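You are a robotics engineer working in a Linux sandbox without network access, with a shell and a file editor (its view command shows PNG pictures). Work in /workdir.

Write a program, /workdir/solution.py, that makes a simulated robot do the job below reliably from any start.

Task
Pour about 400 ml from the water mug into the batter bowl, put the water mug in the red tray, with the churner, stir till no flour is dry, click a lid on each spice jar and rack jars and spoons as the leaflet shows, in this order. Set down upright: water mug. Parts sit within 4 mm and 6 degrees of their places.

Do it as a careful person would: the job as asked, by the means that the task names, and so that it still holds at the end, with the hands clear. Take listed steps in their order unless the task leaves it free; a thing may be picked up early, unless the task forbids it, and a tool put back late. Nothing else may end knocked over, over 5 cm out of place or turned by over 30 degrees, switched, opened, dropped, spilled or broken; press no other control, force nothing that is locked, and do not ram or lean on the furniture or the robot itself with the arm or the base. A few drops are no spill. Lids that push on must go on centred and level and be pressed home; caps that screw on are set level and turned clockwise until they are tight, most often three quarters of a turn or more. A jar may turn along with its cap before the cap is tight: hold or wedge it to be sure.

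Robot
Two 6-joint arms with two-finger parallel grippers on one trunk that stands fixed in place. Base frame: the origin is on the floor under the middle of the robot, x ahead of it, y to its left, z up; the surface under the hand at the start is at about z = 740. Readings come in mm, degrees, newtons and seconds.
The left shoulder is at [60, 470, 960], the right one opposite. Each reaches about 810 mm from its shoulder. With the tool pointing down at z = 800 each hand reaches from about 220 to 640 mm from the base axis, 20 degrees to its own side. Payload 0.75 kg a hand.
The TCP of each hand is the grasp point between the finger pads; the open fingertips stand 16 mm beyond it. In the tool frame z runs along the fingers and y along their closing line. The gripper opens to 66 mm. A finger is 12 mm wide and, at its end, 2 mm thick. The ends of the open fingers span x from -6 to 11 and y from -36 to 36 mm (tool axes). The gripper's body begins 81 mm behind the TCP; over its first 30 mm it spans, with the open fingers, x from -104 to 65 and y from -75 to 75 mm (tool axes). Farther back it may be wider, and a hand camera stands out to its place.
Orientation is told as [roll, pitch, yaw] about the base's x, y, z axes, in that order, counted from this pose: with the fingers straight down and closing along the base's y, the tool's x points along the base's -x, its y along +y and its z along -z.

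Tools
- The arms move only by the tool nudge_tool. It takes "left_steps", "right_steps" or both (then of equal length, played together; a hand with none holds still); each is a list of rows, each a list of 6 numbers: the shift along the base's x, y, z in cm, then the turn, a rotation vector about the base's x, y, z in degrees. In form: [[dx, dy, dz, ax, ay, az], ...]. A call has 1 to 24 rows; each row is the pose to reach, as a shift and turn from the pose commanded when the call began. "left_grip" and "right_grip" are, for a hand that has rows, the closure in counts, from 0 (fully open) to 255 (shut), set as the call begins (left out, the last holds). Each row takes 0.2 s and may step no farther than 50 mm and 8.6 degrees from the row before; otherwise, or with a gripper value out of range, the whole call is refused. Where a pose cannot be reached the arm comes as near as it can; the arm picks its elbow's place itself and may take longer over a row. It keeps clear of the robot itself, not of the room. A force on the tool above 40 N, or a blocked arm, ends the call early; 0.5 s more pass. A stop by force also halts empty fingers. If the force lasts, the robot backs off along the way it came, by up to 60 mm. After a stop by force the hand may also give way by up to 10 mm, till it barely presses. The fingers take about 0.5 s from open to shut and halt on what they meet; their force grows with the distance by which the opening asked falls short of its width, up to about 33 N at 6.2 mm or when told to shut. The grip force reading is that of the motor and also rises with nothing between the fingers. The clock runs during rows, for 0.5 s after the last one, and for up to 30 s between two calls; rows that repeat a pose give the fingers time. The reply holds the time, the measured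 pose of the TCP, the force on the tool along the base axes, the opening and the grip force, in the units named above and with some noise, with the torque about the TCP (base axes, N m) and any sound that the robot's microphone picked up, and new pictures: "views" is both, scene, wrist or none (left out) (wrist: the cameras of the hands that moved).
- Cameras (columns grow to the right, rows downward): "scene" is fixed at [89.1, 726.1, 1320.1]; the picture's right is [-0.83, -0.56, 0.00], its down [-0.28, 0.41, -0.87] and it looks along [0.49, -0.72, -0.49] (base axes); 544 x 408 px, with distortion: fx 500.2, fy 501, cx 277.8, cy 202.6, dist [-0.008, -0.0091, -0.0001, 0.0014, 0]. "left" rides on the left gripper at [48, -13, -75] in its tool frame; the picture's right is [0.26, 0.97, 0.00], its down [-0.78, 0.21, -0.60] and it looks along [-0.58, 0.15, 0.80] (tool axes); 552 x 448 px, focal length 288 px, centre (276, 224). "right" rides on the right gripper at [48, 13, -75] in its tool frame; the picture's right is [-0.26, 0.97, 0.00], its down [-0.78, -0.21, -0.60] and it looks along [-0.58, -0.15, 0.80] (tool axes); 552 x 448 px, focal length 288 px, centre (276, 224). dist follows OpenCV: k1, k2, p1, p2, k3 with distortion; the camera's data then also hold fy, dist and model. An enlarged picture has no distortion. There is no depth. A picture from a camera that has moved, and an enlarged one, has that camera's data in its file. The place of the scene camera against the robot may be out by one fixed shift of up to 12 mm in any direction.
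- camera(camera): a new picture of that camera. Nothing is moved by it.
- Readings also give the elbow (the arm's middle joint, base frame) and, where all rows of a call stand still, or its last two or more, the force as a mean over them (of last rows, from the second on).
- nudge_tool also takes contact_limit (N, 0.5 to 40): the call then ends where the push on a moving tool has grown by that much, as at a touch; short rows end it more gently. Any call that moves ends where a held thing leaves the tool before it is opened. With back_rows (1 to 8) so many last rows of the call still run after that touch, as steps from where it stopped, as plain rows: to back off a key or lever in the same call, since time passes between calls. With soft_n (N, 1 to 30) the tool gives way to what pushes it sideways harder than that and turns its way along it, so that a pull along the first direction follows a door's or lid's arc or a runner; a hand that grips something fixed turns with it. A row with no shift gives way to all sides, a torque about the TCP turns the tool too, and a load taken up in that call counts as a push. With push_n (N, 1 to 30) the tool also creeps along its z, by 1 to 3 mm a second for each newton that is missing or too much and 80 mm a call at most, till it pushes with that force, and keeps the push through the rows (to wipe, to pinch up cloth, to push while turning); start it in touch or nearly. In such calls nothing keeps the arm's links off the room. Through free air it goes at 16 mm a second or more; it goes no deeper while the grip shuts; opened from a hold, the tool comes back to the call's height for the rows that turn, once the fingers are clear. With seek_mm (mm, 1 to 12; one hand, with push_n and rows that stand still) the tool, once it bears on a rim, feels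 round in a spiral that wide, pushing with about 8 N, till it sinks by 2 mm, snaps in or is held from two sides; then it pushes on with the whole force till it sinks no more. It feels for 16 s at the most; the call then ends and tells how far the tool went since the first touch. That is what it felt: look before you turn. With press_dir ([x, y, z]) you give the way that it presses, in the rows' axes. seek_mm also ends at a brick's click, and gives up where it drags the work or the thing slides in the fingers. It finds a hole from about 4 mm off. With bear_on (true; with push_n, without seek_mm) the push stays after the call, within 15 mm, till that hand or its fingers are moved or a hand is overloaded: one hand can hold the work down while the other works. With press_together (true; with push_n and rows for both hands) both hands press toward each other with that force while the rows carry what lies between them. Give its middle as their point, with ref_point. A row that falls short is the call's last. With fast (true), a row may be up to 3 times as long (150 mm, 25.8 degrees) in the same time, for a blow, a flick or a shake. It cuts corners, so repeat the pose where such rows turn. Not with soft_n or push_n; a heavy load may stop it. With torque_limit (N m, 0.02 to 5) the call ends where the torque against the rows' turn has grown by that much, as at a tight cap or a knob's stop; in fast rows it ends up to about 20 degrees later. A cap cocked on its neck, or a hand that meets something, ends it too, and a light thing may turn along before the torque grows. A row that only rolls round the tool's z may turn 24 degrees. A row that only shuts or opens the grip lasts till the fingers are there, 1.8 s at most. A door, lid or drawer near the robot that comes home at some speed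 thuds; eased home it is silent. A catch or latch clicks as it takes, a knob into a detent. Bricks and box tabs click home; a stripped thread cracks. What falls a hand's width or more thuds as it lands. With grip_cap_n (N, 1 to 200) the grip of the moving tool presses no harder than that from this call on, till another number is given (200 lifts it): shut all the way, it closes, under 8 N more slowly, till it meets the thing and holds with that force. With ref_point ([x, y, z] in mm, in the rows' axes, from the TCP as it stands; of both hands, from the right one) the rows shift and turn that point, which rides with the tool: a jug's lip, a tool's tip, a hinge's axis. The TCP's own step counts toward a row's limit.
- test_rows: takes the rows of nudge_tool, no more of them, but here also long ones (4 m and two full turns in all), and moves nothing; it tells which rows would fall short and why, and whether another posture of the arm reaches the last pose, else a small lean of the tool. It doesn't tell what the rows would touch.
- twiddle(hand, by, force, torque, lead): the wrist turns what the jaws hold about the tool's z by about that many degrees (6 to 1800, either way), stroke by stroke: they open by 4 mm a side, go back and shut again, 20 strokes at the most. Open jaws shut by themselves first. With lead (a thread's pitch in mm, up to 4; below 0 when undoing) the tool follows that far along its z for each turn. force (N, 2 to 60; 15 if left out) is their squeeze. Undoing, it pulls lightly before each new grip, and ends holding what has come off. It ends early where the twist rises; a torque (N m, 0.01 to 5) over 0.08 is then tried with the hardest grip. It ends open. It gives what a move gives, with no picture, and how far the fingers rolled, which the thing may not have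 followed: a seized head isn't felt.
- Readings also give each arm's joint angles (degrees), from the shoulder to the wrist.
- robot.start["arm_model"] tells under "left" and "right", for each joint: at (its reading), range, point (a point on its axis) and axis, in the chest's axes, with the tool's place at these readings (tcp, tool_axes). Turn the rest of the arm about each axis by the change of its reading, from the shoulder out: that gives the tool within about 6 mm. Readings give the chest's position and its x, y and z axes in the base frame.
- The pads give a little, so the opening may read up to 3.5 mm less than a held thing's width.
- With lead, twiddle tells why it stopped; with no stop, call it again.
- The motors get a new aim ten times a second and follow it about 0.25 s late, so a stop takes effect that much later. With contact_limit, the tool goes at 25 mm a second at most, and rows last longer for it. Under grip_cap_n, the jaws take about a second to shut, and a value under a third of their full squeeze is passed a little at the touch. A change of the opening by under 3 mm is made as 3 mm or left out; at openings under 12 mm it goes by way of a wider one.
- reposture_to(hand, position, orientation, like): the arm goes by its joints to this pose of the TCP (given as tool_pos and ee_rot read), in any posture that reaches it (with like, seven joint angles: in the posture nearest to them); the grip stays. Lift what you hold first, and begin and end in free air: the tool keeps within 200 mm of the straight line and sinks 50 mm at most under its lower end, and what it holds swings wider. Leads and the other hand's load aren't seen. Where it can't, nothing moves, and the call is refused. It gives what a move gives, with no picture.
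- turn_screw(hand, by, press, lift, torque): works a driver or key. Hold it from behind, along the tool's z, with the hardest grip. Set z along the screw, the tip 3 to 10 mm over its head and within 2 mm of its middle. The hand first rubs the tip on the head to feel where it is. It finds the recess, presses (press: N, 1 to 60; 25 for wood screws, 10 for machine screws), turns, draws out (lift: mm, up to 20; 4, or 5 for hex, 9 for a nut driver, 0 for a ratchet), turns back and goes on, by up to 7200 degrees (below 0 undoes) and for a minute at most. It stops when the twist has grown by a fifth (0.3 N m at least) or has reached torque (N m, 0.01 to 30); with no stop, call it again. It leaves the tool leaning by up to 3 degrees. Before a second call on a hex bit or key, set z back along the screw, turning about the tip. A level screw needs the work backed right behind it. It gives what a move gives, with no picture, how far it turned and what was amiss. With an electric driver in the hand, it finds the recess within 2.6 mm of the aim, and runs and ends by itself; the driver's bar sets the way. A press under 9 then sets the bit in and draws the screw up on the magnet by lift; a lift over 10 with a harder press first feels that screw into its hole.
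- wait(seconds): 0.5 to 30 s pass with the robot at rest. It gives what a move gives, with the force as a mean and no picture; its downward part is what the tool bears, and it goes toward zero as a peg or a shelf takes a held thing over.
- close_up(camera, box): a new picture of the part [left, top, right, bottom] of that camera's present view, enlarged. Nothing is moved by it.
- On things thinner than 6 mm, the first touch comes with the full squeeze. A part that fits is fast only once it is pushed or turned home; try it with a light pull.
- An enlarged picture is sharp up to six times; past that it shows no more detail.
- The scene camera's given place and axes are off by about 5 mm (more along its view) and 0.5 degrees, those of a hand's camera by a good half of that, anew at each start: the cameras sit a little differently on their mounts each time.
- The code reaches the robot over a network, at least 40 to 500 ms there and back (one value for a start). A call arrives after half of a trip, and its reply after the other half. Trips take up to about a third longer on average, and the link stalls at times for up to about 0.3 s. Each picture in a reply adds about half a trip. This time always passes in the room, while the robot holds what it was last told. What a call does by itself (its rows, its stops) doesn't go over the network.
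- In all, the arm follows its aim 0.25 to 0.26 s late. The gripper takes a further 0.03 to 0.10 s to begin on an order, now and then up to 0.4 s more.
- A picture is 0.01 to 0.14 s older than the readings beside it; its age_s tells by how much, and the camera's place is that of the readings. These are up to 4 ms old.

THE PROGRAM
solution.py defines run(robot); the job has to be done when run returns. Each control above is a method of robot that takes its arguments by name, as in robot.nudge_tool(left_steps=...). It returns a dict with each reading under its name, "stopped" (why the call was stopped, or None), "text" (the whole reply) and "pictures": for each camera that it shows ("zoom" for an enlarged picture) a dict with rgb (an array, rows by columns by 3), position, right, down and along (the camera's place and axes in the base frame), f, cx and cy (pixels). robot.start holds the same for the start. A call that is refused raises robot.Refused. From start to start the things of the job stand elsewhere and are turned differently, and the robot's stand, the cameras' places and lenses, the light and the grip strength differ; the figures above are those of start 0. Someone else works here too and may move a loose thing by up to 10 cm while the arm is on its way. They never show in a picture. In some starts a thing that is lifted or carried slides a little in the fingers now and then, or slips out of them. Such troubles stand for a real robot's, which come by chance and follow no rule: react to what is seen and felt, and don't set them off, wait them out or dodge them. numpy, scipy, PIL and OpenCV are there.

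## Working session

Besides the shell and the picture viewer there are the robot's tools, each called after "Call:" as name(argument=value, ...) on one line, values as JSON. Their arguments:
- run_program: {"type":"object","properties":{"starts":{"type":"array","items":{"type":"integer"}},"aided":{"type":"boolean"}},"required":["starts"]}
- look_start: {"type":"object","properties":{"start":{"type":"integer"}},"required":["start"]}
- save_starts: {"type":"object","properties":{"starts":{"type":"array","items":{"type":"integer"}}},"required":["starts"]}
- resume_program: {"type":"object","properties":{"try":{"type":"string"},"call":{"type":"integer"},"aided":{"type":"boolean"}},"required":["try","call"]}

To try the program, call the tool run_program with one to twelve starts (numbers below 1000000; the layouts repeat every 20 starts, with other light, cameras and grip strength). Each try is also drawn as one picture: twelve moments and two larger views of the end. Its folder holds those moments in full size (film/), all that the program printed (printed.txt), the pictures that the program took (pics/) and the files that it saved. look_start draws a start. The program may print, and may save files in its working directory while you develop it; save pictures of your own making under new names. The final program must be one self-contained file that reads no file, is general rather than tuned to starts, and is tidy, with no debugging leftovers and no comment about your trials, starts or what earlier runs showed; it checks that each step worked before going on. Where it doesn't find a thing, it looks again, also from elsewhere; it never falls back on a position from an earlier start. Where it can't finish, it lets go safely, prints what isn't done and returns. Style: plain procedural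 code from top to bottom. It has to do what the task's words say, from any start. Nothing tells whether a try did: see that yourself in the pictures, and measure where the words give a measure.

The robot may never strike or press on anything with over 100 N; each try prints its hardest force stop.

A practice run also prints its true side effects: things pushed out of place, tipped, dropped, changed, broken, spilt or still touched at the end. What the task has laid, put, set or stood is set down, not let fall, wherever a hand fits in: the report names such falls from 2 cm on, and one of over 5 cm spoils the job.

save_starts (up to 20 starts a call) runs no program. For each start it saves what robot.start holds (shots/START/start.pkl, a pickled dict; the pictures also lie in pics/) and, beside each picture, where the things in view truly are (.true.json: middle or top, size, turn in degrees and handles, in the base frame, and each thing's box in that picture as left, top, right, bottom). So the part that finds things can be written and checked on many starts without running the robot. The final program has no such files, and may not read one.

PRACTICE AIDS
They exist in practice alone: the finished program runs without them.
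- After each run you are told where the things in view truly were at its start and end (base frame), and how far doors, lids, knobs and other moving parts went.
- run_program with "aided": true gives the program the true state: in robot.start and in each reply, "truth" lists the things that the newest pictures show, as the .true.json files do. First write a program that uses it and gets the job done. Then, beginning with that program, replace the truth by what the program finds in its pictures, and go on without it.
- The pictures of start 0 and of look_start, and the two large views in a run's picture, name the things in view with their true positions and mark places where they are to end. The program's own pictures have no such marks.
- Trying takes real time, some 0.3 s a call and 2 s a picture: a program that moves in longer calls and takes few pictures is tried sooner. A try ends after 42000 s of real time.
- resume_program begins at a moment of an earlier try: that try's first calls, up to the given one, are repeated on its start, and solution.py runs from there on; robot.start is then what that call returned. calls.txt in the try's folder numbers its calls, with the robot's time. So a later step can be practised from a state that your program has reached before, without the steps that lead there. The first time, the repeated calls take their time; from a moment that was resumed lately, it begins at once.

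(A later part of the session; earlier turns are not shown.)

```bash
cd /workdir; cat parts/h_spices.py parts/i_run.py
```

```text
# ------------------------------------------------------------ getting ready
# The jars, lids, spoons and rack are first brought to where the right hand can work them in one move each.

HANDY_REACH = (240.0, 595.0)
RACK_REACH, LAST_REACH = 730.0, 750.0  # how far from the shoulder a jar can be put in a hole: with ease, and at all
RACK_SHIFT, RACK_TURN = 40.0, 14.0  # how far the rack may be drawn out of its place, unless a hole is beyond reach
RACK_GYRATION = 110.0
HOOK_PLAY = 15.0  # how far the fingertips move in a hole before they bear on its edge
SPOON_HEEL = np.array([-12.0, 0, 0])  # a spoon turns about this point when its handle is pushed


def rack_site(place, yaw=None):
    rack = the('rack')
    return make_site(to_world(rack, np.r_[place, RACK_FLOOR]), yaw, rack)


def foreseen(racked, function, thing, *more):
    """What a function gives for a thing, once all jars have their lids and so many of them stand in the rack."""
    now = state.things
    state.things = [posed(other, other.origin, other.axes) for other in now if other.kind != 'lid']
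    for number, name in enumerate(SPICES):
        the(name).kind = 'capped'
        if number < racked:
            the(name).origin = rack_site(HOLES[name]).origin
    result = function(the(thing.name), *more)
    state.things = now
    return result


def easy_to_rack(jar, origin):
    jar.origin = origin
    pick = direct_move(jar, 'right', rack_site(HOLES[jar.name]), 2 * EASY_COST)[1]
    return bool(pick) and pick.cost < 2.5


def handy(thing, origin):
    """Whether a place suits the right hand for what is still to be done with a thing."""
    return HANDY_REACH[0] < apart(origin, SHOULDER['right']) < HANDY_REACH[1] \
        and (thing.name not in SPICES or foreseen(SPICES.index(thing.name), easy_to_rack, thing, origin))


def move_away(thing, reserved=()):
    """Put a thing on a free site, a handy one if there is any."""
    if thing.kind == 'spoon':
        turn_within_reach(thing)
    sites = free_sites(thing, ['right'], reserved, 24)
    sites = [site for site in sites if handy(thing, site.origin)] or sites
    if not sites:
        raise Trouble('there is no free site for the %s' % thing.name)
    direct = (site for site in sites for hand in SIDE if direct_move(thing, hand, site, EASY_COST)[1])
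    put = fetch(thing, next(direct, sites[0]))
    set_down(put)
    inspect(put.hand, thing, *work_pose(put))


def bring_near(thing):
    need(thing)
    if not handy(thing, thing.origin):
        move_away(thing)


def push_path(thing, line):
    """The joint path that takes the tips of the shut fingers down to a line in a thing's frame, along it and up again.

    None if there is no room for one.
    """
    hand, tips = nearer_hand(thing.origin), to_world(thing, line)
    tips = [tips[0] + height * UP for height in (50, 30, 12)] + list(tips) + [tips[-1] + height * UP for height in (20, 50)]
    for swerve, tilt in product((0, 15, -15, 30, -30), range(10, 56, 4)):
        axes = tool_axes(azimuth_to(hand, tips[0]) + swerve, tilt)
        path = [joints_for(hand, tip - 16 * axes[:, 2], axes) for tip in tips]
        if max(map(strain, path)) < 2.5 and clearance(np.concatenate(arm_points(hand, path, 0)), known_things(thing)) > 5:
            return path


def make_room(thing, line, zone, margin):
    """Move away what is within a margin of a zone's points, or keeps the hand from pushing a thing along a line."""
    end = to_world(thing, line[-1])
    wrist = end - 80 * direction(azimuth_to(nearer_hand(thing.origin), end))
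    for other in sorted(known_things(), key=lambda other: apart(other.origin, wrist)):
        if other.kind in ROUND + ('spoon',) and other.kind != thing.kind and not other.support:
            if side_distance(other, zone).min() < margin or (apart(other.origin, wrist) < 150 and not push_path(thing, line)):
                move_away(other, np.r_[zone, [wrist]])


def push(thing, line):
    """Look at a thing, push it along a line in its frame, and find it again."""
    hand, path = nearer_hand(thing.origin), push_path(thing, line)
    if not path:
        raise Trouble('there is no room to push the %s' % thing.name)
    set_gap(hand, FULL_GAP)
    inspect(hand, thing, *tool_pose(hand, path[len(path) // 2]))
    path = push_path(thing, line) or path
    set_gap(hand, 0)
    pause(hand, 2)
    travel(hand, path[0])
    last_look(hand, thing)
    thing.status = 'lost'
    follow(hand, path[1:4])
    settle(hand, *tool_pose(hand, path[3]), 2.5, 2.0)
    follow(hand, path[4:], in_touch=True)
    find_lost()
    need(thing)


def pick_cost(spoon, angle):
    """How hard a spoon is to take after a turn about its heel. A handle toward the arm is best."""
    heel = to_world(spoon, SPOON_HEEL)
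    site = make_site(heel + rot_z(angle) @ (spoon.origin - heel), yaw_of(spoon) + angle) if angle else site_of(spoon)
    costs = [stance.cost + stance.hold.cost for stance in stances_at(spoon, site, HOLDS['spoon'])]
    return min(costs + [20]) + abs(wrap(site.yaw - 180 - azimuth_to(nearer_hand(heel), heel))) / 90


def sweep(angle):
    """The line on which a fingertip turns a spoon about its heel by this angle."""
    return [SPOON_HEEL + 52 * direction(a) + 15 * UP for a in np.linspace(-45 * np.sign(angle), angle - 21 * np.sign(angle), 12)]


def haul(spoon):
    """The line on which a fingertip in the bowl of a spoon draws it toward the nearer arm."""
    way = direction(azimuth_to(nearer_hand(spoon.origin), spoon.origin) + 180) @ spoon.axes
    return [(-32, 0, 12 if distance < 0 else 8) + distance * way for distance in range(-4, 110, 8)]


def best_push(spoon):
    """The line of the sweep or haul that makes a spoon much easier to take, if there is one."""
    costs = {angle: pick_cost(spoon, angle) + 3 for size, sense in product((35, 60, 85, 115, 150), (1, -1))
             for angle in [size * sense] if push_path(spoon, sweep(angle))}
    costs[0] = min(pick_cost(spoon, 0), 20)
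    angle = min(costs, key=costs.get)
    far = apart(spoon.origin, SHOULDER[nearer_hand(spoon.origin)]) > 580
    if far and costs[angle] > 12 and push_path(spoon, haul(spoon)):
        return haul(spoon)
    return sweep(angle) if angle else None


def turn_within_reach(spoon):
    need(spoon)
    for _ in range(0 if spoon.support else 4):
        line = foreseen(len(SPICES), best_push, spoon)
        if not line:
            return
        make_room(spoon, line, to_world(spoon, line + [SPOON_HEEL]), 45)
        push(spoon, line)


def farthest_hole(rack):
    return max((to_world(rack, np.r_[hole, 0]) for hole in HOLES.values()), key=lambda hole: apart(hole, SHOULDER['right']))


def overreach(rack):
    """How hard the holes are to reach: by how much the right hand has to stretch, and far more if one is beyond both hands."""
    holes = [to_world(rack, np.r_[hole, 0]) for hole in HOLES.values()]
    beyond = any(apart(hole, SHOULDER[nearer_hand(hole)]) > LAST_REACH for hole in holes)
    return max(0, apart(farthest_hole(rack), SHOULDER['right']) - RACK_REACH) + 200 * beyond


def drawn(rack, hole, pull):
    """The rack as it comes to lie when a hole is drawn along. It turns the more, the farther that is from its middle."""
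    lever = rack.axes @ np.r_[hole, 0]
    spin = rot_z(np.degrees(np.cross(lever, pull)[2] / (RACK_GYRATION ** 2 + lever @ lever)))
    return posed(rack, rack.origin + lever + pull - spin @ lever, spin @ rack.axes)


def best_pull(rack, least_gain):
    """The front hole and the pull on it that bring all holes within reach, or as near to that as the rack may be moved."""
    toward = direction(azimuth_to('right', farthest_hole(rack)) + 180)
    fixed = [thing for thing in known_things(rack) if thing.kind in ('bowl', 'tray', 'churner')]
    best = (overreach(rack) - least_gain, None, None)
    hooks = [HOLES[name] for name in SPICES[3:] if the(name).support is not rack
             and apart(rack_site(HOLES[name]).origin, SHOULDER[nearer_hand(rack.origin)]) < RACK_REACH + 5]
    for hole, distance in product(hooks, range(6, 130, 2)) if best[0] > 0 else ():
        goal = drawn(rack, hole, distance * toward)
        shift, turned = apart(goal.origin, rack.home.origin), abs(wrap(yaw_of(goal) - yaw_of(rack.home)))
        cost = overreach(goal) + turned / 5 + distance / 20 + (100 + shift) * (shift > RACK_SHIFT or turned > RACK_TURN)
        if cost < best[0] and clearance(to_world(goal, bulk_points(rack)), fixed) > 0:
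            best = (cost, hole, distance * toward)
    return best[1:]


def draw_rack_near(least_gain):
    """If a hole is too far off, hook the fingertips into the front row and draw the rack a little toward the right arm."""
    rack = the('rack')
    need(rack)
    hole, pull = best_pull(rack, least_gain)
    if hole is not None:
        way = unit(pull) @ rack.axes
        line = [np.r_[hole, RACK_FLOOR + 5 - 2 * t] + (t * (length(pull) + HOOK_PLAY) - 8) * way for t in np.linspace(0, 1, 12)]
        make_room(rack, line, to_world(drawn(rack, hole, pull), bulk_points(rack)), 14)
        if push_path(rack, line):
            push(rack, line)


# ---------------------------------------------------------------- the spices

LID_SEAT = CAPPED_HEIGHT - LID_HEIGHT
LID_MOUTH = LID_SEAT + 10.5  # the height at which a lid that is off its jar's middle lands on the rim
HELD_PRESS, TIP_PRESSES = 25.0, (26.0, 33.0)  # N: with the lid in the fingers, and with the fingertips on its top


def press_lid(jar):
    """Press a lid that rests on its jar home with the tips of the shut fingers. True if it snapped."""
    stance = direct_move(jar, nearer_hand(jar.origin), site_of(jar), np.inf)[1]
    if not stance:
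        raise Trouble('no hand reaches the %s jar' % jar.name)
    hand, (point, axes) = stance.hand, work_pose(stance)
    inspect(hand, jar, point, axes)
    tip = np.array([6.0 if axes[2, 2] > -0.999 else 0.0, 0, 16])
    point, snaps = jar.origin + (CAPPED_HEIGHT + 1) * UP - axes @ tip, state.snaps
    set_gap(hand, 0)
    pause(hand, 1)
    travel(hand, joints_for(hand, point + 30 * UP, axes))
    slide(hand, point + 6 * UP, axes, GENTLE)
    settle(hand, point + 6 * UP, axes, 2.0, 3.0, tip)
    for force in TIP_PRESSES:
        if state.snaps == snaps:
            bear_down(hand, point, axes, force)
    slide(hand, point + 30 * UP, axes)
    return state.snaps > snaps


def put_lid_on(jar):
    """Set the nearest lid that can be brought on a jar, and press on it."""
    goal = make_site(jar.origin + LID_SEAT * UP, None, jar)
    lids = sorted((lid for lid in known_things() if lid.kind == 'lid'), key=lambda lid: apart(lid.origin, jar.origin))
    lid = next((lid for lid in lids if plan_route(lid, goal, RESTAGE_COST)[0]), None)
    if not lid:
        raise Trouble('no lid can be brought to the jar')
    put = fetch(lid, goal)
    hand, snaps = put.hand, state.snaps
    measure_load(inspect(hand, jar, *work_pose(put)), (2, 1, 4, 0, 1, 0))
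    for aim in entries(put, at(jar.origin, LID_MOUTH), 1.2):
        bear_down(hand, *carry_pose(hand, at(aim, LID_SEAT + 2), rot_z(put.yaw)), HELD_PRESS)
        if state.snaps > snaps or held_pose(hand)[0][2] < TABLE + LID_SEAT + 7:
            break
    else:
        raise Trouble('the lid does not go on the %s jar' % jar.name)
    jar.origin, jar.kind, jar.snapped = at(held_pose(hand)[0], 0), 'capped', state.snaps > snaps
    let_go(put)
    lid.status = 'used'
    loosen(jar, 3, 5)


def close_jar(jar):
    need(jar)
    if jar.kind == 'jar':
        put_lid_on(jar)
    if not jar.snapped:
        jar.snapped = press_lid(jar)
    if not jar.snapped:
        raise Trouble('the lid of the %s jar has not snapped on' % jar.name)


def rack_jar(jar):
    rack = the('rack')
    need(jar, rack)
    if not jar.snapped:
        raise Trouble('the %s jar is not closed' % jar.name)
    if jar.support is rack and apart(jar.origin, rack_site(HOLES[jar.name]).origin) < 5:
        return
    if apart(rack_site(HOLES[jar.name]).origin, SHOULDER['right']) > LAST_REACH:
        draw_rack_near(15)
    put = fetch(jar, rack_site(HOLES[jar.name]))
    measure_load(inspect(put.hand, rack, *work_pose(put)), (0, 0, 4, 0, 0, 0))
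    put.site = rack_site(HOLES[jar.name])
    for aim in entries(put, at(put.site.origin, RACK_TOP) - 0.5 * direction(put.yaw), 0.8):
        if lower(put, at(aim, RACK_FLOOR), [-1.5]) < 7:
            return let_go(put)
    lose(rack)


def slot_site(slot):
    return rack_site(slot, yaw_of(the('rack')) - 90)


def lies_in(spoon, slot):
    goal = slot_site(slot)
    return spoon.support is the('rack') and apart(spoon.origin, goal.origin) < 2.8 and abs(wrap(yaw_of(spoon) - goal.yaw)) < 4


def rack_spoon(spoon, slot):
    rack = the('rack')
    need(spoon, rack)
    if lies_in(spoon, slot):
        return
    if pick_cost(spoon, 0) > 9:
        turn_within_reach(spoon)
    put = fetch(spoon, slot_site(slot))
    if spoon.support is not rack:
        inspect(put.hand, rack, *work_pose(put))
    put.site = slot_site(slot)
    put.yaw = put.site.yaw
    set_down(put)
    inspect(put.hand, spoon, *work_pose(put))
    if not lies_in(spoon, slot):
        raise Trouble('%s is off the middle of its slot' % spoon.name)

# ------------------------------------------------------------------ the job

def need(*things):
    for thing in things:
        if thing.status != 'known':
            raise Trouble('the %s has not been found' % thing.name)


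def recover():
    """After trouble: back off, find what is lost and empty the hands of all but the churner."""
    for hand, arm in state.arms.items():
        finish(hand)
        if arm.load and not holding(hand):
            arm.load.origin = at(held_pose(hand)[0], 0)
            arm.load.status, arm.load = 'lost', None
        point, axes = tool_pose(hand)
        if point[2] < TABLE + (260 if arm.load else 180):
            if not arm.load and arm.gap < 10:
                release(hand, 25)
            swing(hand, raised(hand, arm.q, point[2] - TABLE + 45), GENTLE)
        if carries(hand, 'mug'):
            put_aside(hand)
    find_lost()
    for hand, arm in state.arms.items():
        if arm.load and not carries(hand, 'churner'):
            put_aside(hand)


def attempt(what, tries, step, *arguments):
    """Work at a step till it holds. True if it does."""
    for _ in range(tries):
        try:
            if state.troubled:
                recover()
                state.troubled = False
            step(*arguments)
            return True
        except Trouble as trouble:
            print('While trying to %s: %s.' % (what, trouble))
            state.troubled = True
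    return False


def do(what, tries, step, *arguments):
    """Attempt a step that the job asks for, and note it if it fails."""
    done = attempt(what, tries, step, *arguments)
    if not done:
        state.undone.append(what)
    return done


def get_ready():
    for lid in things_of('lid'):
        attempt('bring %s near' % lid.name, 3, bring_near, lid)
    for least_gain in (8, 15):
        attempt('draw the rack near', 3, draw_rack_near, least_gain)
    for spoon in things_of('spoon'):
        attempt('bring %s within reach' % spoon.name, 3, turn_within_reach, spoon)
    for name in reversed(SPICES):
        attempt('bring the %s jar near' % name, 3, bring_near, the(name))


def withdraw():
    for hand in SIDE:
        if SIDE[hand] * tool_pose(hand)[0][1] > -380 or tool_pose(hand)[0][2] < TABLE + 200:
            park(hand)
        finish(hand)


def run(robot):
    state.leaflet, state.water, state.pours, state.troubled, state.undone = None, None, 0, False, []
    start_arms(robot)
    list_things()
    if do('find the things', 2, survey):
        do('pour the water', 5, pour)
        if state.pours:
            do('put the mug in the tray', 4, mug_to_tray)
        get_ready()
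        do('stir the batter', 5, stir)
        do('put the churner back', 3, put_churner_back)
        jars = [the(name) for name in SPICES]
        for jar in sorted(jars, key=lambda jar: -jar.origin[1]):
            do('close the %s jar' % jar.name, 5, close_jar, jar)
        for jar in jars:
            do('rack the %s jar' % jar.name, 5, rack_jar, jar)
        for spoon, slot in zip(sorted(things_of('spoon'), key=lambda spoon: spoon.origin[0]), SLOTS):
            do('rack %s' % spoon.name, 10, rack_spoon, spoon, slot)
    do('take the hands away', 3, withdraw)
    print('Not done: %s.' % '; '.join(state.undone) if state.undone else 'All done.')
```

```bash
cd /workdir; cat parts/g_batter.py parts/dbg.py exp/dry.py
```

```text
# ---------------------------------------------------------------- the batter

POUR, POUR_SHORT = 400.0, 35.0  # ml: what is asked, and how much less will still do
MUG_DEPTHS = np.arange(2.5, MUG_HEIGHT)
MUG_BORE = np.maximum(36.6 + 0.0165 * MUG_DEPTHS, 41.5 - 0.36 * (MUG_HEIGHT - MUG_DEPTHS))
FLOW_HEAD = 3.0  # how far the water stands over the lip when it has all but stopped running
PINCH_GIVE = 3.5  # how much farther the mug tips than the fingers
STIR_RADIUS, STIR_STEP, STIR_ROUNDS = 56.0, 26.0, 5
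BATTER_LEVEL, BATTER_RADIUS = 42.0, 71.0


def water_up_to(level):
    return np.pi * np.sum(MUG_BORE ** 2 * np.clip(level - MUG_DEPTHS + 0.5, 0, 1)) / 1000


def water_kept(tilt):
    """How much stays in the mug at a tilt."""
    c, s = np.cos(np.radians(tilt)), np.sin(np.radians(tilt))
    surface = np.max(MUG_DEPTHS * c - MUG_BORE * s) + FLOW_HEAD
    half_angle = np.arccos(np.clip((MUG_DEPTHS * c - surface) / s / MUG_BORE, -1, 1))
    return np.sum(MUG_BORE ** 2 * (half_angle - np.sin(2 * half_angle) / 2)) / 1000


def tilt_keeping(water):
    tilts = np.arange(88, 4.9, -0.5)
    return np.interp(water, [water_kept(tilt) for tilt in tilts], tilts, left=96)


def water_line(view, mug):
    """The height of the sharpest edge on the mug's far inner wall, and how sharp it is."""
    levels = np.arange(4, 120, 0.5)
    outs = np.array([direction(heading(mug.origin - view.place) + angle) for angle in range(-70, 71, 4)])
    wall = mug.origin + np.interp(levels, MUG_DEPTHS, MUG_BORE)[:, None, None] * outs + levels[:, None, None] * UP
    pixels = project(view, wall)
    inward = unit(pixels - project(view, wall + UP))
    logs = np.log(view.rgb + 4)
    steps = [sample(logs, pixels + k * inward) for k in (-6, -2, 2, 6)]
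    edge = steps[2] - steps[1] - (steps[1] - steps[0] + steps[3] - steps[2]) / 2
    sharpness = length(np.mean(np.clip(edge, -0.15, 0.15) * shows(view, wall)[..., None], axis=1))
    return levels[sharpness.argmax()], sharpness.max()


def water_in_mug():
    """Measure the water in the standing mug, from more sides till two looks agree."""
    mug, levels = the('mug'), []
    hand = nearer_hand(mug.origin)
    set_gap(hand, FULL_GAP)
    for swerve, tilt in ((0, 5), (30, 6), (-30, 6), (0, 14), (20, 20), (-20, 20), (0, 28)):
        q = eye_pose(hand, mug.origin + 120 * UP, 175, azimuth_to(hand, mug.origin) + swerve, tilt)
        if strain(q) == np.inf or path_clearance(hand, [q]) < 15:
            continue
        travel(hand, q)
        view = take_view(hand)
        if not measure(view, mug):
            if levels:
                continue
            lose(mug)
        level, _ = water_line(enlarge(view, mug.origin + 100 * UP, 55), mug)
        agreeing = [other for other in levels if abs(other - level) < 4]
        if agreeing:
            return water_up_to(np.mean(agreeing + [level]))
        levels.append(level)
    raise Trouble('the water in the mug could not be measured')


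def pour_pose(stance, tilt):
    """The mug's pose while pouring. Its foot stays over the bowl as long as water could run down its wall."""
    outward = azimuth_to(stance.hand, the('bowl').origin)
    middle, way = the('bowl').origin - stance.nearer * direction(outward), outward - 85 * stance.hold.side
    ahead = np.interp(tilt, [0, 25, 35, 45, 55, 65, 80], [-50, 0, 12, 17, 5, -20, -30])
    angle = np.radians(max(tilt, 1))
    height = max(92 + min((ahead + 98) / np.tan(angle), MUG_HEIGHT * np.cos(angle)), 118)
    height += np.interp(tilt, [0, 25, 60, 80], [30, 11, 5, 0])
    frame = rot_z(way) @ rot_y(tilt)
    return at(middle + ahead * direction(way), height) - frame @ [MUG_RIM, 0, MUG_HEIGHT], frame @ stance.hold.lip.T


def pour_strain(stance, last_tilt):
    """How awkward the pour is with this hold."""
    hand, hold = stance.hand, stance.hold
    poses = [pour_pose(stance, tilt) for tilt in np.linspace(0, last_tilt, 14)]
    path = np.array(joint_path(hand, [(origin + axes @ hold.point, axes @ hold.axes) for origin, axes in poses], np.zeros(6)))
    if not all(map(within_limits, path)) or abs(np.diff(path, axis=0)).max() > 30 or abs(path[:, 3]).max() > 130:
        return np.inf
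    points = np.concatenate(arm_points(hand, path, 5) + tuple(origin + bulk_points(the('mug')) @ axes.T for origin, axes in poses))
    if clearance(points, known_things(the('mug'), the('bowl'))) < 10:
        return np.inf
    return max(0, 45 - path[:, 2].min()) / 7 + max(0, 20 - abs(path[:, 4]).min()) / 5


def tip_mug(stance, water, rest):
    """Bring the mug over the bowl, tip it till only the rest of its water is left, and right it again."""
    hand = stance.hand
    first = max(tilt_keeping(water) - 12, 2)
    last = tilt_keeping(rest) - PINCH_GIVE

    def path(tilts):
        return joint_path(hand, [carry_pose(hand, *pour_pose(stance, tilt)) for tilt in tilts], state.arms[hand].q)

    # This far out the shoulder can hold the full mug but not lift it, so it only sinks.
    start = np.array(path(np.arange(0, first, 2)))
    start[:, 1] = np.minimum.accumulate(start[::-1, 1])[::-1]
    travel(hand, start[0])
    check_load(hand)
    state.pours += 1
    follow(hand, start)
    for tilts in (np.arange(first, last, 1.6), [last] * 5, [last] * 4, np.linspace(last, 0, 24)[1:]):
        follow(hand, path(tilts))
    check_load(hand)


def mug_stance():
    """The hold that serves best to take the mug and to pour. `nearer` is off the bowl's middle."""
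    mug, choices = the('mug'), []
    for pick in stances_at(mug, site_of(mug), HOLDS['mug']):
        swerve = abs(wrap(forward(work_pose(pick)[1]) - azimuth_to(pick.hand, mug.origin)))
        if swerve < 30:
            cost = pick.cost + pick.hold.cost + swerve / 10
            for nearer in (0, 12, 24):
                stance = Record(**vars(pick), nearer=nearer)
                choices.append((cost + nearer / 14 + pour_strain(stance, 88), stance))
    cost, stance = min(choices, key=lambda choice: choice[0], default=(np.inf, None))
    if cost == np.inf:
        raise Trouble('no hold of the mug reaches over the bowl')
    return stance


def pour():
    """Pour what is still missing, set the mug down and measure what is left in it."""
    mug, bowl = the('mug'), the('bowl')
    need(mug, bowl)
    water = water_in_mug()
    state.water = state.water or water
    while state.water - water < POUR - POUR_SHORT and water > 10:
        if state.pours > 1:
            raise Trouble('only %d ml have been poured' % (state.water - water))
        stance = mug_stance()
        pick_up(mug, stance)
        check_load(stance.hand)
        watch(OTHER[stance.hand], bowl)
        tip_mug(stance, water, state.water - POUR)
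        put_aside(stance.hand)
        water = water_in_mug()


def in_tray():
    return abs(to_local(the('tray'), the('mug').origin)[:2]).max() < 10


def look_at_tray():
    tray = the('tray')
    hand = nearer_hand(tray.origin)
    inspect(hand, tray, at(tray.origin, 90), tool_axes(azimuth_to(hand, tray.origin), 30))


def mug_to_tray():
    mug, tray = the('mug'), the('tray')
    need(mug, tray)
    if not in_tray():
        look_at_tray()
        put = fetch(mug, make_site(tray.origin + TRAY_FLOOR * UP, None, tray))
        set_down(put)
        inspect(put.hand, mug, *work_pose(put))
        look_at_tray()
    if not in_tray():
        raise Trouble('the mug is off the middle of the tray')


def stir_poses(hand, places):
    """Tool poses that put the upright churner's tip at these places, which count from the middle of the bowl's foot."""
    bowl = the('bowl').origin
    fingers = rot_y(90) @ state.arms[hand].grasp.axes[2]
    axes = rot_z(azimuth_to(hand, bowl) - heading(fingers)) @ rot_y(90)
    return [carry_pose(hand, bowl + place - axes @ [114, 0, SHAFT_HEIGHT], axes) for place in places]


def dipped(place):
    """The churner's tip in the batter, as near to a place as the wall allows."""
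    radius = min(length(place[:2]), STIR_RADIUS)
    return radius * direction(heading(place)) + np.interp(radius, [45, 56], [28, 33]) * UP


def spiral():
    """Places from the middle of the bowl out to its wall and back."""
    places, turns = [60 * UP], 0
    while turns < 11:
        radius = np.interp(turns, [0, 4.5, 7, 11], [10, STIR_RADIUS, STIR_RADIUS, 10])
        places.append(dipped(radius * direction(360 * turns)))
        turns += min(1 / 8, STIR_STEP / (2 * np.pi * radius))
    return places


def dabs(lumps):
    """Places that push each lump under and stir round it."""
    places = []
    for lump in lumps:
        above = dipped(lump) + 28 * UP
        places += [above, above, dipped(lump)] + [dipped(lump + 11 * direction(angle)) for angle in range(0, 480, 60)] + [above]
    return places


def look_into_bowl(hand):
    """A view of the batter from as steeply above as a hand gets, high over the hand that stirs."""
    target, poses = at(the('bowl').origin, BATTER_LEVEL), []
    for distance, slant, roll in product((440, 500, 560), range(22, 56, 2), (0, 160, -160)):
        q = eye_pose(hand, target, distance, azimuth_to(hand, target), slant + (18 if roll else -18), roll)
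        poses.append((slant / 5 + distance / 150 + strain(q), q))
    set_gap(hand, FULL_GAP)
    travel(hand, min(poses, key=lambda pose: pose[0])[1])
    return take_view(hand)


def dry_lumps(view):
    """The white patches on the batter as they are now: area and place in the bowl, the largest first."""
    bowl = the('bowl').origin
    view = enlarge(view, at(bowl, BATTER_LEVEL), 85)
    spots = np.stack(np.meshgrid(*[np.arange(-BATTER_RADIUS, BATTER_RADIUS)] * 2, [BATTER_LEVEL]), -1)[:, :, 0]
    rays = view.place - bowl - spots
    at_rim = spots + rays * (BOWL_HEIGHT - BATTER_LEVEL) / rays[..., 2:]
    inside = (length(spots[..., :2]) < BATTER_RADIUS) & (length(at_rim[..., :2]) < BOWL_RIM - 8) & shows(view, bowl + spots)
    colours = sample(view.colour, project(view, bowl + spots))
    white = inside & (colours[..., 0] > 0.12) & (colours[..., 1] > -0.13) & (colours[..., 2] > 0.1)
    count, patches = cv2.connectedComponents(cv2.morphologyEx(white.astype(np.uint8), cv2.MORPH_OPEN, np.ones((3, 3))))
    lumps = [(np.sum(patches == number), spots[patches == number].mean(0)) for number in range(1, count)]
    return sorted(lumps, key=lambda lump: -lump[0])


def take_churner():
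    churner, bowl = the('churner'), the('bowl')
    need(churner)
    picks = stances_at(churner, site_of(churner), HOLDS['churner'])
    picks = [pick for pick in picks if apart(SHOULDER[pick.hand], bowl.origin) < 745]
    if not picks:
        raise Trouble('no hand reaches both the churner and the bowl')
    pick_up(churner, picks[0])
    check_load(picks[0].hand)
    return picks[0].hand


def stir():
    """Stir the whole bowl, then the lumps that the other hand's camera still sees."""
    bowl = the('bowl')
    need(bowl)
    hand = next((hand for hand in SIDE if carries(hand, 'churner')), None) or take_churner()
    inspect(hand, bowl, at(bowl.origin, 60), tool_axes(azimuth_to(hand, bowl.origin), 42))
    travel(hand, joints_for(hand, *stir_poses(hand, [110 * UP])[0]))
    check_load(hand)
    view = look_into_bowl(OTHER[hand])
    aside = 35 * direction(azimuth_to(view.hand, bowl.origin))
    places = spiral()
    for _ in range(STIR_ROUNDS):
        places += [places[-1] * [1, 1, 0] + 60 * UP, aside + 75 * UP] + [aside + 90 * UP] * 3
        follow(hand, joint_path(hand, stir_poses(hand, places), state.arms[hand].q), in_touch=True)
        check_load(hand)
        lumps = dry_lumps(view)
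        if not lumps:
            return
        places = spiral() if sum(area for area, _ in lumps) > 1500 else dabs([place for _, place in lumps[:4]])
    state.undone.append('wet the last lumps of flour')


def put_churner_back():
    for hand in SIDE:
        if carries(hand, 'churner'):
            put_aside(hand)


# ---- development harness
import pickle, time, traceback, os, sys
np.set_printoptions(precision=1, suppress=True, linewidth=200)
SWITCH = open('/workdir/dev_switch').read(); WALL = 50
LOG = []; T0 = time.time()
DBG = open('dbg.txt', 'w', buffering=1) if os.getcwd().startswith('/workdir/runs') else sys.stdout
def D(*a): print('[%d]' % getattr(getattr(state, 'robot', None), 'n', 0), *['%.1f' % x if isinstance(x, (float, np.floating)) else x for x in a], file=DBG)
class Proxy:
    def __init__(s, r, n=0): s._r = r; s.start = r.start; s.Refused = r.Refused; s.n = n; s.truth = []; s.last = None; s.t = 0
    def __getattr__(s, name):
        f = getattr(s._r, name)
        def g(**k):
            if s.n > 1700: raise RuntimeError('call cap')
            if time.time() - T0 > WALL * 60: raise RuntimeError('wall cap')
            try: r = f(**k)
            except s.Refused as e: s.n += 1; D('REFUSED', name, str(e)[:200]); LOG.append((name, k, None)); raise
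            s.n += 1; d = dict(r, wall=time.time() - T0); s.t = r.get('t', s.t)
            if 'left_tool_pos' in r: s.last = r
            if r.get('truth') and d.get('pictures'): s.truth = r['truth']
            if d.get('pictures'):
                d['pictures'] = {c: dict(p, rgb=cv2.imencode('.png', np.ascontiguousarray(p['rgb']))[1]) for c, p in d['pictures'].items()}
            extra = [l for l in r['text'].split('\n') if not l.startswith(('t:', 'left_', 'right_', 'chest', 'picture', 'truth', 'left joints', 'right joints', 'stops so far')) and l.strip()]
            if extra and name != 'camera' and name != 'close_up': D('TEXT', ' / '.join(extra)[:300])
            LOG.append((name, k, d)); return r
        return g
def dump(): pickle.dump((dict(state.robot.start), LOG), open('log.pkl', 'wb'))
def checkpoint(tag):
    d = {k: v for k, v in vars(state).items() if k not in ('robot',)}
    pickle.dump((state.robot.n, d), open('ck_%d.pkl' % state.robot.n, 'wb'))
def restore(robot, path):
    n, d = pickle.load(open('/workdir/runs/' + path + '.pkl', 'rb')); vars(state).update(d); state.robot = Proxy(robot, n)
def F(h): return np.array(state.robot.last[h + '_wrist_force'])
def S(s): return '%s tilt%d sw%d c%.1f r%d' % (s.hand[0], np.degrees(np.arccos(-s.hold.axes[2, 2])) + .5, wrap(forward(work_pose(s)[1]) - azimuth_to(s.hand, s.site.origin)), s.cost, apart(s.site.origin, SHOULDER[s.hand]))
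def TR(thing):
    w = {'capped': thing.name, 'jar': thing.name}.get(thing.kind, thing.kind); T = [t for t in state.robot.truth if w in t['name'] and 'centre' in t]
    if not T: return ''
    t = min(T, key=lambda t: apart(t['centre'], thing.origin)); return 'TRUE %s yaw %s tilt %s z %s' % (t['centre'], t['yaw'], t.get('tilt'), t.get('foot_top_z'))
def hook(name, before=None, after=None):
    f = globals()[name]
    def g(*a, **k):
        pre = before(*a, **k) if before else None
        r = f(*a, **k)
        if after: after(pre, r, *a, **k)
        return r
    globals()[name] = g
def rel(s, o): p, a = held_pose(s.hand); return np.r_[(p - o) @ rot_z(s.yaw), np.degrees(a[:2, 2] @ rot_z(s.yaw)[:2, :2])]
_sight = sight
def sight(view, thing, spread, reaches=(8, 4, 2.5), *a):
    fit = _sight(view, thing, spread, reaches, *a)
    if reaches[0] > 8: D('  sight', thing.name, fit and 'match %.2f shown %.2f' % (fit.match, fit.shown), fit and to_local(thing, fit.origin), fit and turn_vector(thing.axes.T @ fit.axes), 'd', length(view.place - thing.origin))
    return fit
hook('match_rim', None, lambda p, r, v, o, *a: D('  rim', r[0], r[1] - o))
hook('water_line', None, lambda p, r, v, m: D('  level', r[0], '%.3f' % r[1], water_up_to(r[0])))
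hook('grip', lambda t, s: D('GRIP', t.name, S(s)), lambda p, r, t, s: D('  gap', state.arms[s.hand].gap, 'off', state.arms[s.hand].grasp.origin + s.hold.axes.T @ s.hold.point, F(s.hand)))
hook('hover', lambda s, o: D('PUT', state.arms[s.hand].load.name, S(s)))
hook('lower', lambda s, o, a: rel(s, o), lambda p, r, s, o, a: D('  lower', a, p, '->', rel(s, o), F(s.hand)))
hook('bear_down', lambda *a: state.snaps, lambda p, r, h, pt, a, f: D('  bear', f, 'snap', state.snaps - p, (tool_pose(h)[0] - pt) @ rot_z(forward(a)), F(h), state.arms[h].gap))
def _miss(h, p, a, *k): finish(h); return (tool_pose(h)[0] - p) @ rot_z(azimuth_to(h, p)), state.robot.n
hook('settle', _miss, lambda p, r, h, pt, a, *k: D('  settle', p[0], state.robot.n - p[1], _miss(h, pt, a)[0]))
hook('dry_lumps', None, lambda p, r, v: D('  lumps', [(int(a), q[:2].round()) for a, q in r], 'sim', state.robot.t, 'wall', (time.time() - T0) / 60))
hook('find_in', None, lambda p, r, v: D('FIND', len(v), [(t.name, t.status) for t in state.things if t.status in ('lost', 'missing')]))
hook('measure', lambda v, t: t.origin.copy(), lambda p, r, v, t: D('  seen', r, t.name, t.origin[:2], yaw_of(t), 'jump', apart(p, t.origin), TR(t)))
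hook('survey', None, lambda p, r: D('SURVEY', [(t.name, t.status) for t in state.things if t.status != 'known'], [a.errors[:6] for a in state.arms.values()]))
hook('attempt', lambda w, *a: (checkpoint(w), D('=====', w, 'sim', state.robot.t, 'cpu', time.process_time(), 'wall', (time.time() - T0) / 60)))
hook('push', lambda t, l: (t.origin.copy(), yaw_of(t), D('PUSH', t.name, len(l), l[0], l[-1], TR(t))), lambda p, r, t, l: D('  pushed', t.name, p[0][:2], p[1], '->', t.origin[:2], yaw_of(t), TR(t)))
hook('probe', None, lambda p, r, s, m: D('  probe', r, rel(s, m), F(s.hand)))
hook('tip_mug', lambda s, w, rest: D('TIP', w, rest, tilt_keeping(rest), 'nearer', s.nearer, 'side', s.hold.side, 'sim', state.robot.t), lambda p, r, s, w, rest: D('  tipped sim', state.robot.t, 'wall', (time.time() - T0) / 60, state.arms[s.hand].gap))
hook('water_in_mug', None, lambda p, r: D('WATER', r))
_print = print
def print(*a, **k):
    if 'file' in k: return _print(*a, **k)
    D('!!!', *a)
    if a[0].startswith(('Not', 'All')): _print(*a)
_run = run
def run(robot):
    try: main(robot)
    except Exception: D(traceback.format_exc()[-1200:]); _print('CRASH')
    D('END sim', state.robot.t, 'cpu', time.process_time()); dump()
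def main(robot): _run(Proxy(robot))
# dry variant: the mug is only measured, the churner stays above the flour
def pour():
    D('water', water_in_mug()); s = mug_stance(); D('mug stance', S(s), s.nearer); look_at_tray()
_stir_poses = stir_poses
def stir_poses(hand, places): return _stir_poses(hand, [np.r_[p[:2], max(p[2], 110)] for p in places])
_dry = dry_lumps
def dry_lumps(view): _dry(view); return []
```

```bash
cd /workdir; cat parts/e_plan.py; cat /tmp/ev.py; cat tools/full.py; cat /tmp/sp2.py
```

```text
# ------------------------------------------------------------- keeping clear

# Boxes round the rail, the bracket, the camera and the wrist: x from, x to, half width, z from, z to.
HAND_BOXES = ((-36, 36, 75, -111, -81), (-104, -36, 32, -125, -81), (38, 65, 26, -88, -62), (-40, 40, 42, -215, -111))
HAND_POINTS = np.array([(x, y, z) for x0, x1, half, z0, z1 in HAND_BOXES
                        for x in np.linspace(x0, x1, 4) for y in np.linspace(-half, half, 2 + half // 12)
                        for z in np.linspace(z0, z1, 2 + (z1 - z0) // 40)])
FINGER_POINTS = np.array([FINGER[k:k + 4] + t * (FINGER[k + 4:k + 8] - FINGER[k:k + 4])
                          for k in (0, 4) for t in np.linspace(0, 1, 6)]).reshape(-1, 3)
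STAND_FRONT = 190.0
CORNER_PAUSE = 0.5  # rows, in which the trailing arm catches up


def arm_points(hand, path, gap):
    """Points on the hand and forearm, and points on the fingers, all along a path."""
    local = np.concatenate([(FINGER_POINTS + [0, gap / 2, 0]) * [1, side, 1] for side in (-1, 1)])
    body, fingers = [], []
    for q in path:
        point, axes = tool_pose(hand, q)
        body += [point + HAND_POINTS @ axes.T, np.linspace(*links(hand, q)[:2], 8) - 45 * UP]
        fingers.append(point + local @ axes.T)
    return np.concatenate(body), np.concatenate(fingers)


def clearance(points, things):
    """The least distance of points from these things, the leaflet behind the rack and the robot's stand."""
    least = np.maximum(points[:, 0] - STAND_FRONT + 30, points[:, 2] - TABLE - 130).min()
    if state.leaflet:
        x, y, z = to_local(state.leaflet, points).T
        least = min(least, np.max([(LEAFLET_LEAN * z - x - 4) * 0.92, abs(y) - LEAFLET_HALF - 3, z - LEAFLET_HEIGHT], axis=0).min())
    points = points[points[:, 2] < TABLE + MUG_HEIGHT + 40]
    for thing in things if len(points) else ():
        x, y, z = to_local(thing, points).T
        for x0, x1, y0, y1, margin, top in BULK[thing.kind]:
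            across, above = box_distance(x, y, x0, x1, y0, y1) - margin, z - top
            least = min(least, np.where((across > 0) & (above > 0), np.hypot(across, above), np.maximum(across, above)).min())
    return least


def path_clearance(hand, path):
    """The least distance of an arm and its load from anything, the table included."""
    arm = state.arms[hand]
    points = list(arm_points(hand, path, arm.gap))
    if arm.load:
        load = to_world(arm.grasp, bulk_points(arm.load))
        points += [point + load @ axes.T for point, axes in (tool_pose(hand, q) for q in path)]
    points = np.concatenate(points)
    return min(clearance(points, known_things()), points[:, 2].min() - TABLE)


def raised(hand, q, height):
    """The same hand pose lifted to a height, and drawn in as far as that takes."""
    point, axes = tool_pose(hand, q)
    if height <= point[2] - TABLE:
        return q
    for back in range(0, 200, 15):
        lifted = joints_for(hand, at(point, height) - back * direction(azimuth_to(hand, point)), axes)
        if within_limits(lifted):
            return lifted
    return q


def forward(axes):
    """The heading at right angles to the closing line, away from the hand's camera."""
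    return heading(np.cross(axes[:, 1], UP))


def squared(hand, point, axes):
    """Tool axes turned about the vertical to face away from the shoulder."""
    return rot_z(azimuth_to(hand, point) - forward(axes)) @ axes


def travel(hand, goal):
    """Queue the lowest way to a joint pose that keeps clear. The mug stays upright.

    The other arm makes way first, unless it is to be watched at the bowl.
    """
    arm, other, with_mug = state.arms[hand], OTHER[hand], carries(hand, 'mug')
    if SIDE[other] * tool_pose(other)[0][1] > -380 and not (carries(other, 'mug') or carries(other, 'churner')):
        park(other)
    finish(other)
    if arm.adrift:
        go_by_joints(hand, arm.q)
    need = 30 if with_mug else 22
    need_at_ends = min(need, path_clearance(hand, [arm.q, goal]) - 2)
    far = with_mug or apart(tool_pose(hand)[0], tool_pose(hand, goal)[0]) > 120

    def room(*corners):
        return path_clearance(hand, np.concatenate([np.linspace(a, b, 2 + int(abs(a - b).max() / 4))
                                                    for a, b in zip(corners, corners[1:])]))

    ways = []
    for height in (0, 105, 130, 165, 200, 240, 275, 310)[far:]:
        tops = [raised(hand, q, height) for q in (arm.q, goal)]
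        if with_mug:
            tops[1:1] = [joints_for(hand, point, squared(hand, point, axes))
                         for point, axes in (tool_pose(hand, q) for q in tops)]
        at_ends = min(room(arm.q, tops[0]), room(tops[-1], goal)) - need_at_ends
        ways.append((min(at_ends + 2, room(*tops) - (need if height else need_at_ends)), tops + [goal]))
        if ways[-1][0] > 0:
            break
    corners = max(ways, key=lambda way: way[0])[1]
    for number, corner in enumerate(corners):
        if abs(corner - arm.q).max() > 0.7:
            pause(hand, CORNER_PAUSE if number and arm.way else 0)
            swing(hand, corner, BRISK if 0 < number < len(corners) - 1 else STEADY)


def park(hand):
    """Go up and aside, clear of the table's things and of the other arm."""
    swing(hand, raised(hand, state.arms[hand].q, 260))
    pause(hand, CORNER_PAUSE)
    swing(hand, joints_for(hand, SHOULDER[hand] + [280, -SIDE[hand] * 30, 90], tool_axes(0)), BRISK)


def strain(q):
    """How awkward a posture is for fine work."""
    if not within_limits(q) or abs(q[3]) > 80:
        return np.inf
    return (q[3] / 45) ** 2 + (q[5] / 120) ** 2 + max(0, 48 - q[2]) / 7 + max(0, q[1] - 60) / 4 + max(0, 12 - abs(q[4])) / 3


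# ----------------------------------------------------------------- looking

SURVEY = {  # reach, azimuth, height, tilt, roll
    'right': [(350, 25, 310, 20, 90), (330, 35, 230, -25, 60), (380, 20, 270, -25, 30), (410, 40, 230, -15, 15),
              (400, 35, 340, 5, 0), (330, 5, 320, -25, 0), (440, -5, 260, -5, -15), (270, 45, 250, 30, -45),
              (390, 45, 340, 10, -105), (480, 25, 250, 35, -135)],
    'left': [(510, -55, 360, 10, -150), (450, -50, 240, 10, -135), (370, -35, 260, 30, -135), (490, -65, 270, 35, -105),
             (420, -50, 300, -15, -30), (460, -15, 330, 25, 0), (270, -15, 300, 10, 30), (430, -35, 250, -25, 60),
             (450, -15, 240, 40, 105), (500, 0, 300, 30, 150)],
}
WANTED_SHARE = {'rack': 0.55, 'churner': 0.6, 'bowl': 0.85, 'tray': 0.75}


def take_view(hand):
    """A picture from a hand, at the end of its queued way."""
    return make_view(hand, finish(hand, picture=True)['pictures'][hand])


def enlarge(view, point, radius):
    """An enlarged picture of the part of a view round a point."""
    half = radius * view.f / ((point - view.place) @ view.axes[:, 2])
    box = np.clip(project(view, point) + [[-half], [half]], 0, view.free.shape[::-1])
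    try:
        reply = state.robot.close_up(camera=view.hand, box=[int(side) for side in box.ravel()])
    except state.robot.Refused:
        return view
    return make_view(view.hand, reply['pictures']['zoom'])


def survey_views(swerve):
    """Pictures of the whole table from the empty hands, with all poses swung aside by an angle."""
    views = []
    for hand in SIDE:
        park(hand)
    for hand, poses in SURVEY.items():
        if not state.arms[hand].load:
            set_gap(hand, FULL_GAP)
            for reach, azimuth, height, tilt, roll in poses:
                point = at(SHOULDER[hand] + reach * direction(azimuth + swerve), height)
                swing(hand, joints_for(hand, point, tool_axes(azimuth + swerve, tilt, roll)))
                views.append(take_view(hand))
            park(hand)
    return views


def survey():
    """Calibrate the arms and find everything, with more pictures as long as something is missing."""
    views = []
    for swerve in (0, -12, 10):
        views += survey_views(swerve)
        calibrate(views)
        if state.leaflet and len(known_things()) == len(state.things):
            break
    for thing in known_things():
        thing.home = Record(origin=thing.origin, axes=thing.axes)


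def eye_pose(hand, target, distance, azimuth, tilt, roll=0):
    """Joint readings that put a point into the free middle of the hand's picture."""
    axes = tool_axes(azimuth, tilt, roll)
    return joints_for(hand, target - axes @ [48 - 0.31 * distance, 0, 0.95 * distance - 75], axes)


def views_round(place):
    """Three pictures of the table round a place, from the nearer empty hand."""
    hand = min(SIDE, key=lambda hand: apart(SHOULDER[hand], place) + 999 * bool(state.arms[hand].load))
    if not state.arms[hand].load:
        set_gap(hand, FULL_GAP)
    views = []
    for roll in (-65, 0, 65):
        poses = [eye_pose(hand, at(place, 30), 350, azimuth_to(hand, place), tilt, roll) for tilt in range(-15, 60, 12)]
        for q in [q for q in poses if strain(q) < 4 and path_clearance(hand, [q]) > 30][:1]:
            travel(hand, q)
            views.append(take_view(hand))
    return views


def move_contents(support, before):
    """What stands in the rack or the tray has gone along with it."""
    for thing in known_things():
        if thing.support is support:
            thing.origin, thing.axes = to_world(support, to_local(before, thing.origin)), support.axes @ before.axes.T @ thing.axes
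            loosen(thing, 3, 3)


def find_in(views):
    before = [posed(thing, thing.origin, thing.axes) for thing in state.things]
    found = place_things(views) if views else []
    for thing in found:
        loosen(thing, 20, 20)
        move_contents(thing, before[thing.number])
    for shift in (8, 2) if found else ():
        for view in views:
            view.sightings = [fit for thing in found for fit in sightings_of(thing, [view], shift)]
        absorb(views)
    for thing in found:
        if not thing.home or (thing.kind == 'rack' and apart(thing.origin, thing.home.origin) > 50):
            thing.home = Record(origin=thing.origin, axes=thing.axes)


def find_lost():
    """Look for what is lost: first where it last was, then all over the table. The rest is 'missing'."""
    for thing in state.things:
        if thing.status == 'lost' and thing.home:
            find_in(views_round(thing.origin))
    for swerve in (5, -8):
        if any(thing.status == 'lost' for thing in state.things):
            find_in(survey_views(swerve))
    for thing in state.things:
        if thing.status == 'lost':
            thing.status = 'missing'


def measure(view, target):
    """Refine a thing's place by a view. False if it does not show about where it was thought to be."""
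    view.sightings = []
    if target.kind == 'bowl':
        clarity, place = match_rim([enlarge(view, at(target.origin, BOWL_HEIGHT), 115)], target.origin, 18, 1)
        if clarity < 2.5:
            return False
        target.origin = place
    else:
        fits = [sight(view, target, (8, 8, 1, 0, 0, 5), reaches) for reaches in ((6, 4, 3), (20, 10, 5, 3))]
        fit = max(filter(convincing, fits), key=lambda fit: fit.match, default=None)
        if not fit:
            return False
        jump = apart(fit.origin, target.origin)
        target.origin, target.axes = at(fit.origin, target.origin[2] - TABLE), fit.axes
        loosen(target, max(0.7, jump), 0.3 if jump < 2 else 3)
        view.sightings = [fit]
    for thing in known_things(target):
        if not thing.support:
            view.sightings += [fit for fit in sightings_of(thing, [view], 3) if apart(fit.origin, thing.origin) < 2.5]
    absorb([view])
    return True


def vantages(hand, target, point, axes):
    """Joint poses near a working pose from which a thing shows well, the best first."""
    arm = state.arms[hand]
    view = blank_view(hand, arm.q, arm.lens)
    tilt = np.degrees(np.arccos(-axes[2, 2]))
    edges = to_world(target, np.concatenate([piece[1] for piece in outline(target, 300 * UP)]))
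    choices = []
    for steeper in (0,) if tilt < 15 else np.arange(0, tilt + 1, 14):
        turned = turn(steeper * unit(np.cross(UP, axes[:, 2]))) @ axes
        for x, y, z in product((0, -22, -50, 30), (0, -60, 60, -120, 120), (-85, -110, -145, -190, -250)):
            eye = point + turned @ [x, y, z]
            view.q = joints_for(hand, eye, turned)
            if strain(view.q) < 7:
                view.place, view.axes = camera_pose(view)
                share = min(in_sight(view, target, edges).mean() / WANTED_SHARE.get(target.kind, 0.95), 1)
                slant = max(0, 0.8 - unit(view.place - edges.mean(0))[2])
                choices.append((length(eye - point) / 120 + abs(y) / 100 + steeper / 50 + 6 * slant - 5 * share, view.q))
    tried = []
    for _, q in sorted(choices, key=lambda choice: choice[0]):
        eye = tool_pose(hand, q)[0]
        if all(length(eye - other) > 50 for other in tried) and path_clearance(hand, [q]) > 14:
            tried.append(eye)
            yield q


def lose(thing):
    thing.status = 'lost'
    raise Trouble('the %s is not where it was' % thing.name)


def last_look(hand, thing):
    """Make sure that a thing has not been taken away while the hand came."""
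    fit = sight(take_view(hand), thing, (4, 4, 1, 0, 0, 3), (12, 6, 3))
    if fit and fit.shown > (0.12 if thing.kind == 'rack' else 0.4) and fit.match < (0.5 if thing.kind == 'rack' else 0.08):
        lose(thing)


def measure_from(hand, target, poses):
    """Measure a thing from the first of these joint poses, and from the next if it does not show. Gives the view."""
    was = target.origin
    for q in islice(poses, 2):
        travel(hand, q)
        view = take_view(hand)
        if measure(view, target):
            break
    else:
        lose(target)
    if apart(was, target.origin) > 15:
        raise Trouble('the %s has moved' % target.name)
    return view


def inspect(hand, target, point, axes):
    """Measure a thing from near a working pose."""
    return measure_from(hand, target, vantages(hand, target, point, axes))


def watch(hand, target):
    """Measure a thing from afar, out of the other hand's way."""
    def easiest(swerve):
        poses = [(distance / 150 + tilt / 15, eye_pose(hand, at(target.origin, 70), distance,
                                                       azimuth_to(hand, target.origin) + swerve, tilt))
                 for distance, tilt in product((380, 440, 500, 560), range(12, 50, 6))]
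        return min(poses, key=lambda pose: pose[0] + strain(pose[1]) + 99 * (path_clearance(hand, [pose[1]]) < 30))[1]

    measure_from(hand, target, map(easiest, (0, 18)))
exec(open('/workdir/tools/full.py').read())
def ev(thing,views):
    fits=[sight(v,thing,(8,8,4,0,0,4)) for v in views if unit(v.place-thing.origin)[2]>0.5]
    fits=[f for f in fits if f and f.shown>0.5]
    return np.mean([f.match for f in fits] or [0]),len(fits), max([f.match for f in fits] or [0])
for run in sys.argv[1:]:
    run=run.split('/')[-1]; n=ck(run+'/ck_%d'%cks(run)[1]); V=list(logviews(run,range(1,n+1)).values()); o=[]
    T=[the('salt')]+things_of('lid'); J=Record(**vars(T[0])); L=Record(**vars(T[1]))
    for t in T:
        if t.status!='known': continue
        t.status='lost'; r=[]
        for M in (J,L):
            sc,pl,_=None,t.origin,None
            M.number=t.number; r.append(ev(posed(M,pl,np.eye(3)),V))
        t.status='known'; o.append('%.2f/%.2f(%d)'%(r[0][0],r[1][0],r[0][1]))
    print(run,' '.join(o),flush=True)
# offline helpers with all parts
exec(open('/workdir/tools/off.py').read())
for _f in sorted(glob.glob('/workdir/parts/[e-z]_*.py')): exec(compile(open(_f).read(),_f,'exec'))
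def pics(run,calls,first=0):
    st,log=pickle.load(open(f'/workdir/runs/{run}/log.pkl','rb'))
    return [list(dec(p)['rgb'][...,::-1] for p in log[c-1-first][2]['pictures'].values())[0] for c in calls]
def cks(run): return sorted(int(f.split('_')[-1][:-4]) for f in glob.glob('/workdir/runs/%s/ck_*'%run))
def ck_at(run,call): return ck(run+'/ck_%d'%max(c for c in cks(run) if c<=call))
RUNS={**{s-20:'021_start%d'%s for s in range(30,40)},**{s:'020_start%d'%s for s in (1,2,3,4,5,7,8,9)},0:'023_start40',6:'023_start46'}
def surveyed(run):
    """state right after the survey, with the present perception (cached)"""
    import os
    f='/tmp/sv_%s.pkl'%run
    if not os.path.exists(f):
        n=ck(run+'/ck_%d'%cks(run)[1]); V=list(logviews(run,range(1,n+1)).values()); T=state.things; state.things=[]; find_leaflet(V); state.things=T
        m=the('mug'); m.axes=handle_first(m,V); pickle.dump(vars(state),open(f,'wb'))
    vars(state).update(pickle.load(open(f,'rb')))
def S(s): return '%s tilt%d sw%d c%.1f r%d' % (s.hand[0], np.degrees(np.arccos(-s.hold.axes[2, 2])) + .5, wrap(forward(work_pose(s)[1]) - azimuth_to(s.hand, s.site.origin)), s.cost, apart(s.site.origin, SHOULDER[s.hand])) if s else None
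import glob,re,sys,numpy as np
np.set_printoptions(precision=1,suppress=True,linewidth=200)
for run in sys.argv[1:]:
  A=[]
  for f in sorted(glob.glob('/workdir/runs/%s_*/dbg.txt'%run)):
    L=open(f,errors='replace').read().split('\n'); on=False
    for i,l in enumerate(L):
        if '===== rack spoon' in l: on=True
        if not on: continue
        if 'GRIP spoon' in l: g=' '.join(l.split()[5:8])
        if ' gap ' in l: gap=re.sub(r' +',' ',l.split('gap')[1].split(']')[0])+']'
        if 'PUT spoon' in l: put=' '.join(l.split()[5:7])+' '+l.split()[8]; low=None
        if ' lower ' in l: low=np.array(l.split('->')[1].split(']')[0].strip(' [').split(),float); F=l.split(']')[-2].strip(' [').split()[-1]
        if 'sight spoon' in l and ' lower ' in L[i-1]:
            m=re.findall(r'\[([^\]]*)\]',l); 
            if len(m)<3: continue
            d=np.array(m[1].split(),float); r=np.array(m[2].split(),float)
            bad='BAD' if any('off the middle' in x for x in L[i:i+4]) else ''
            print(f.split('/')[-2][9:],g,'|',gap,'|',put,'| held',low[:3],F,'| moved',d[:2],'%.1f'%r[2],bad); A.append(np.r_[low[:3],d[:2],r[2]])
  A=np.array(A); print(run,len(A),A.mean(0),A.std(0),np.median(A,0))
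```

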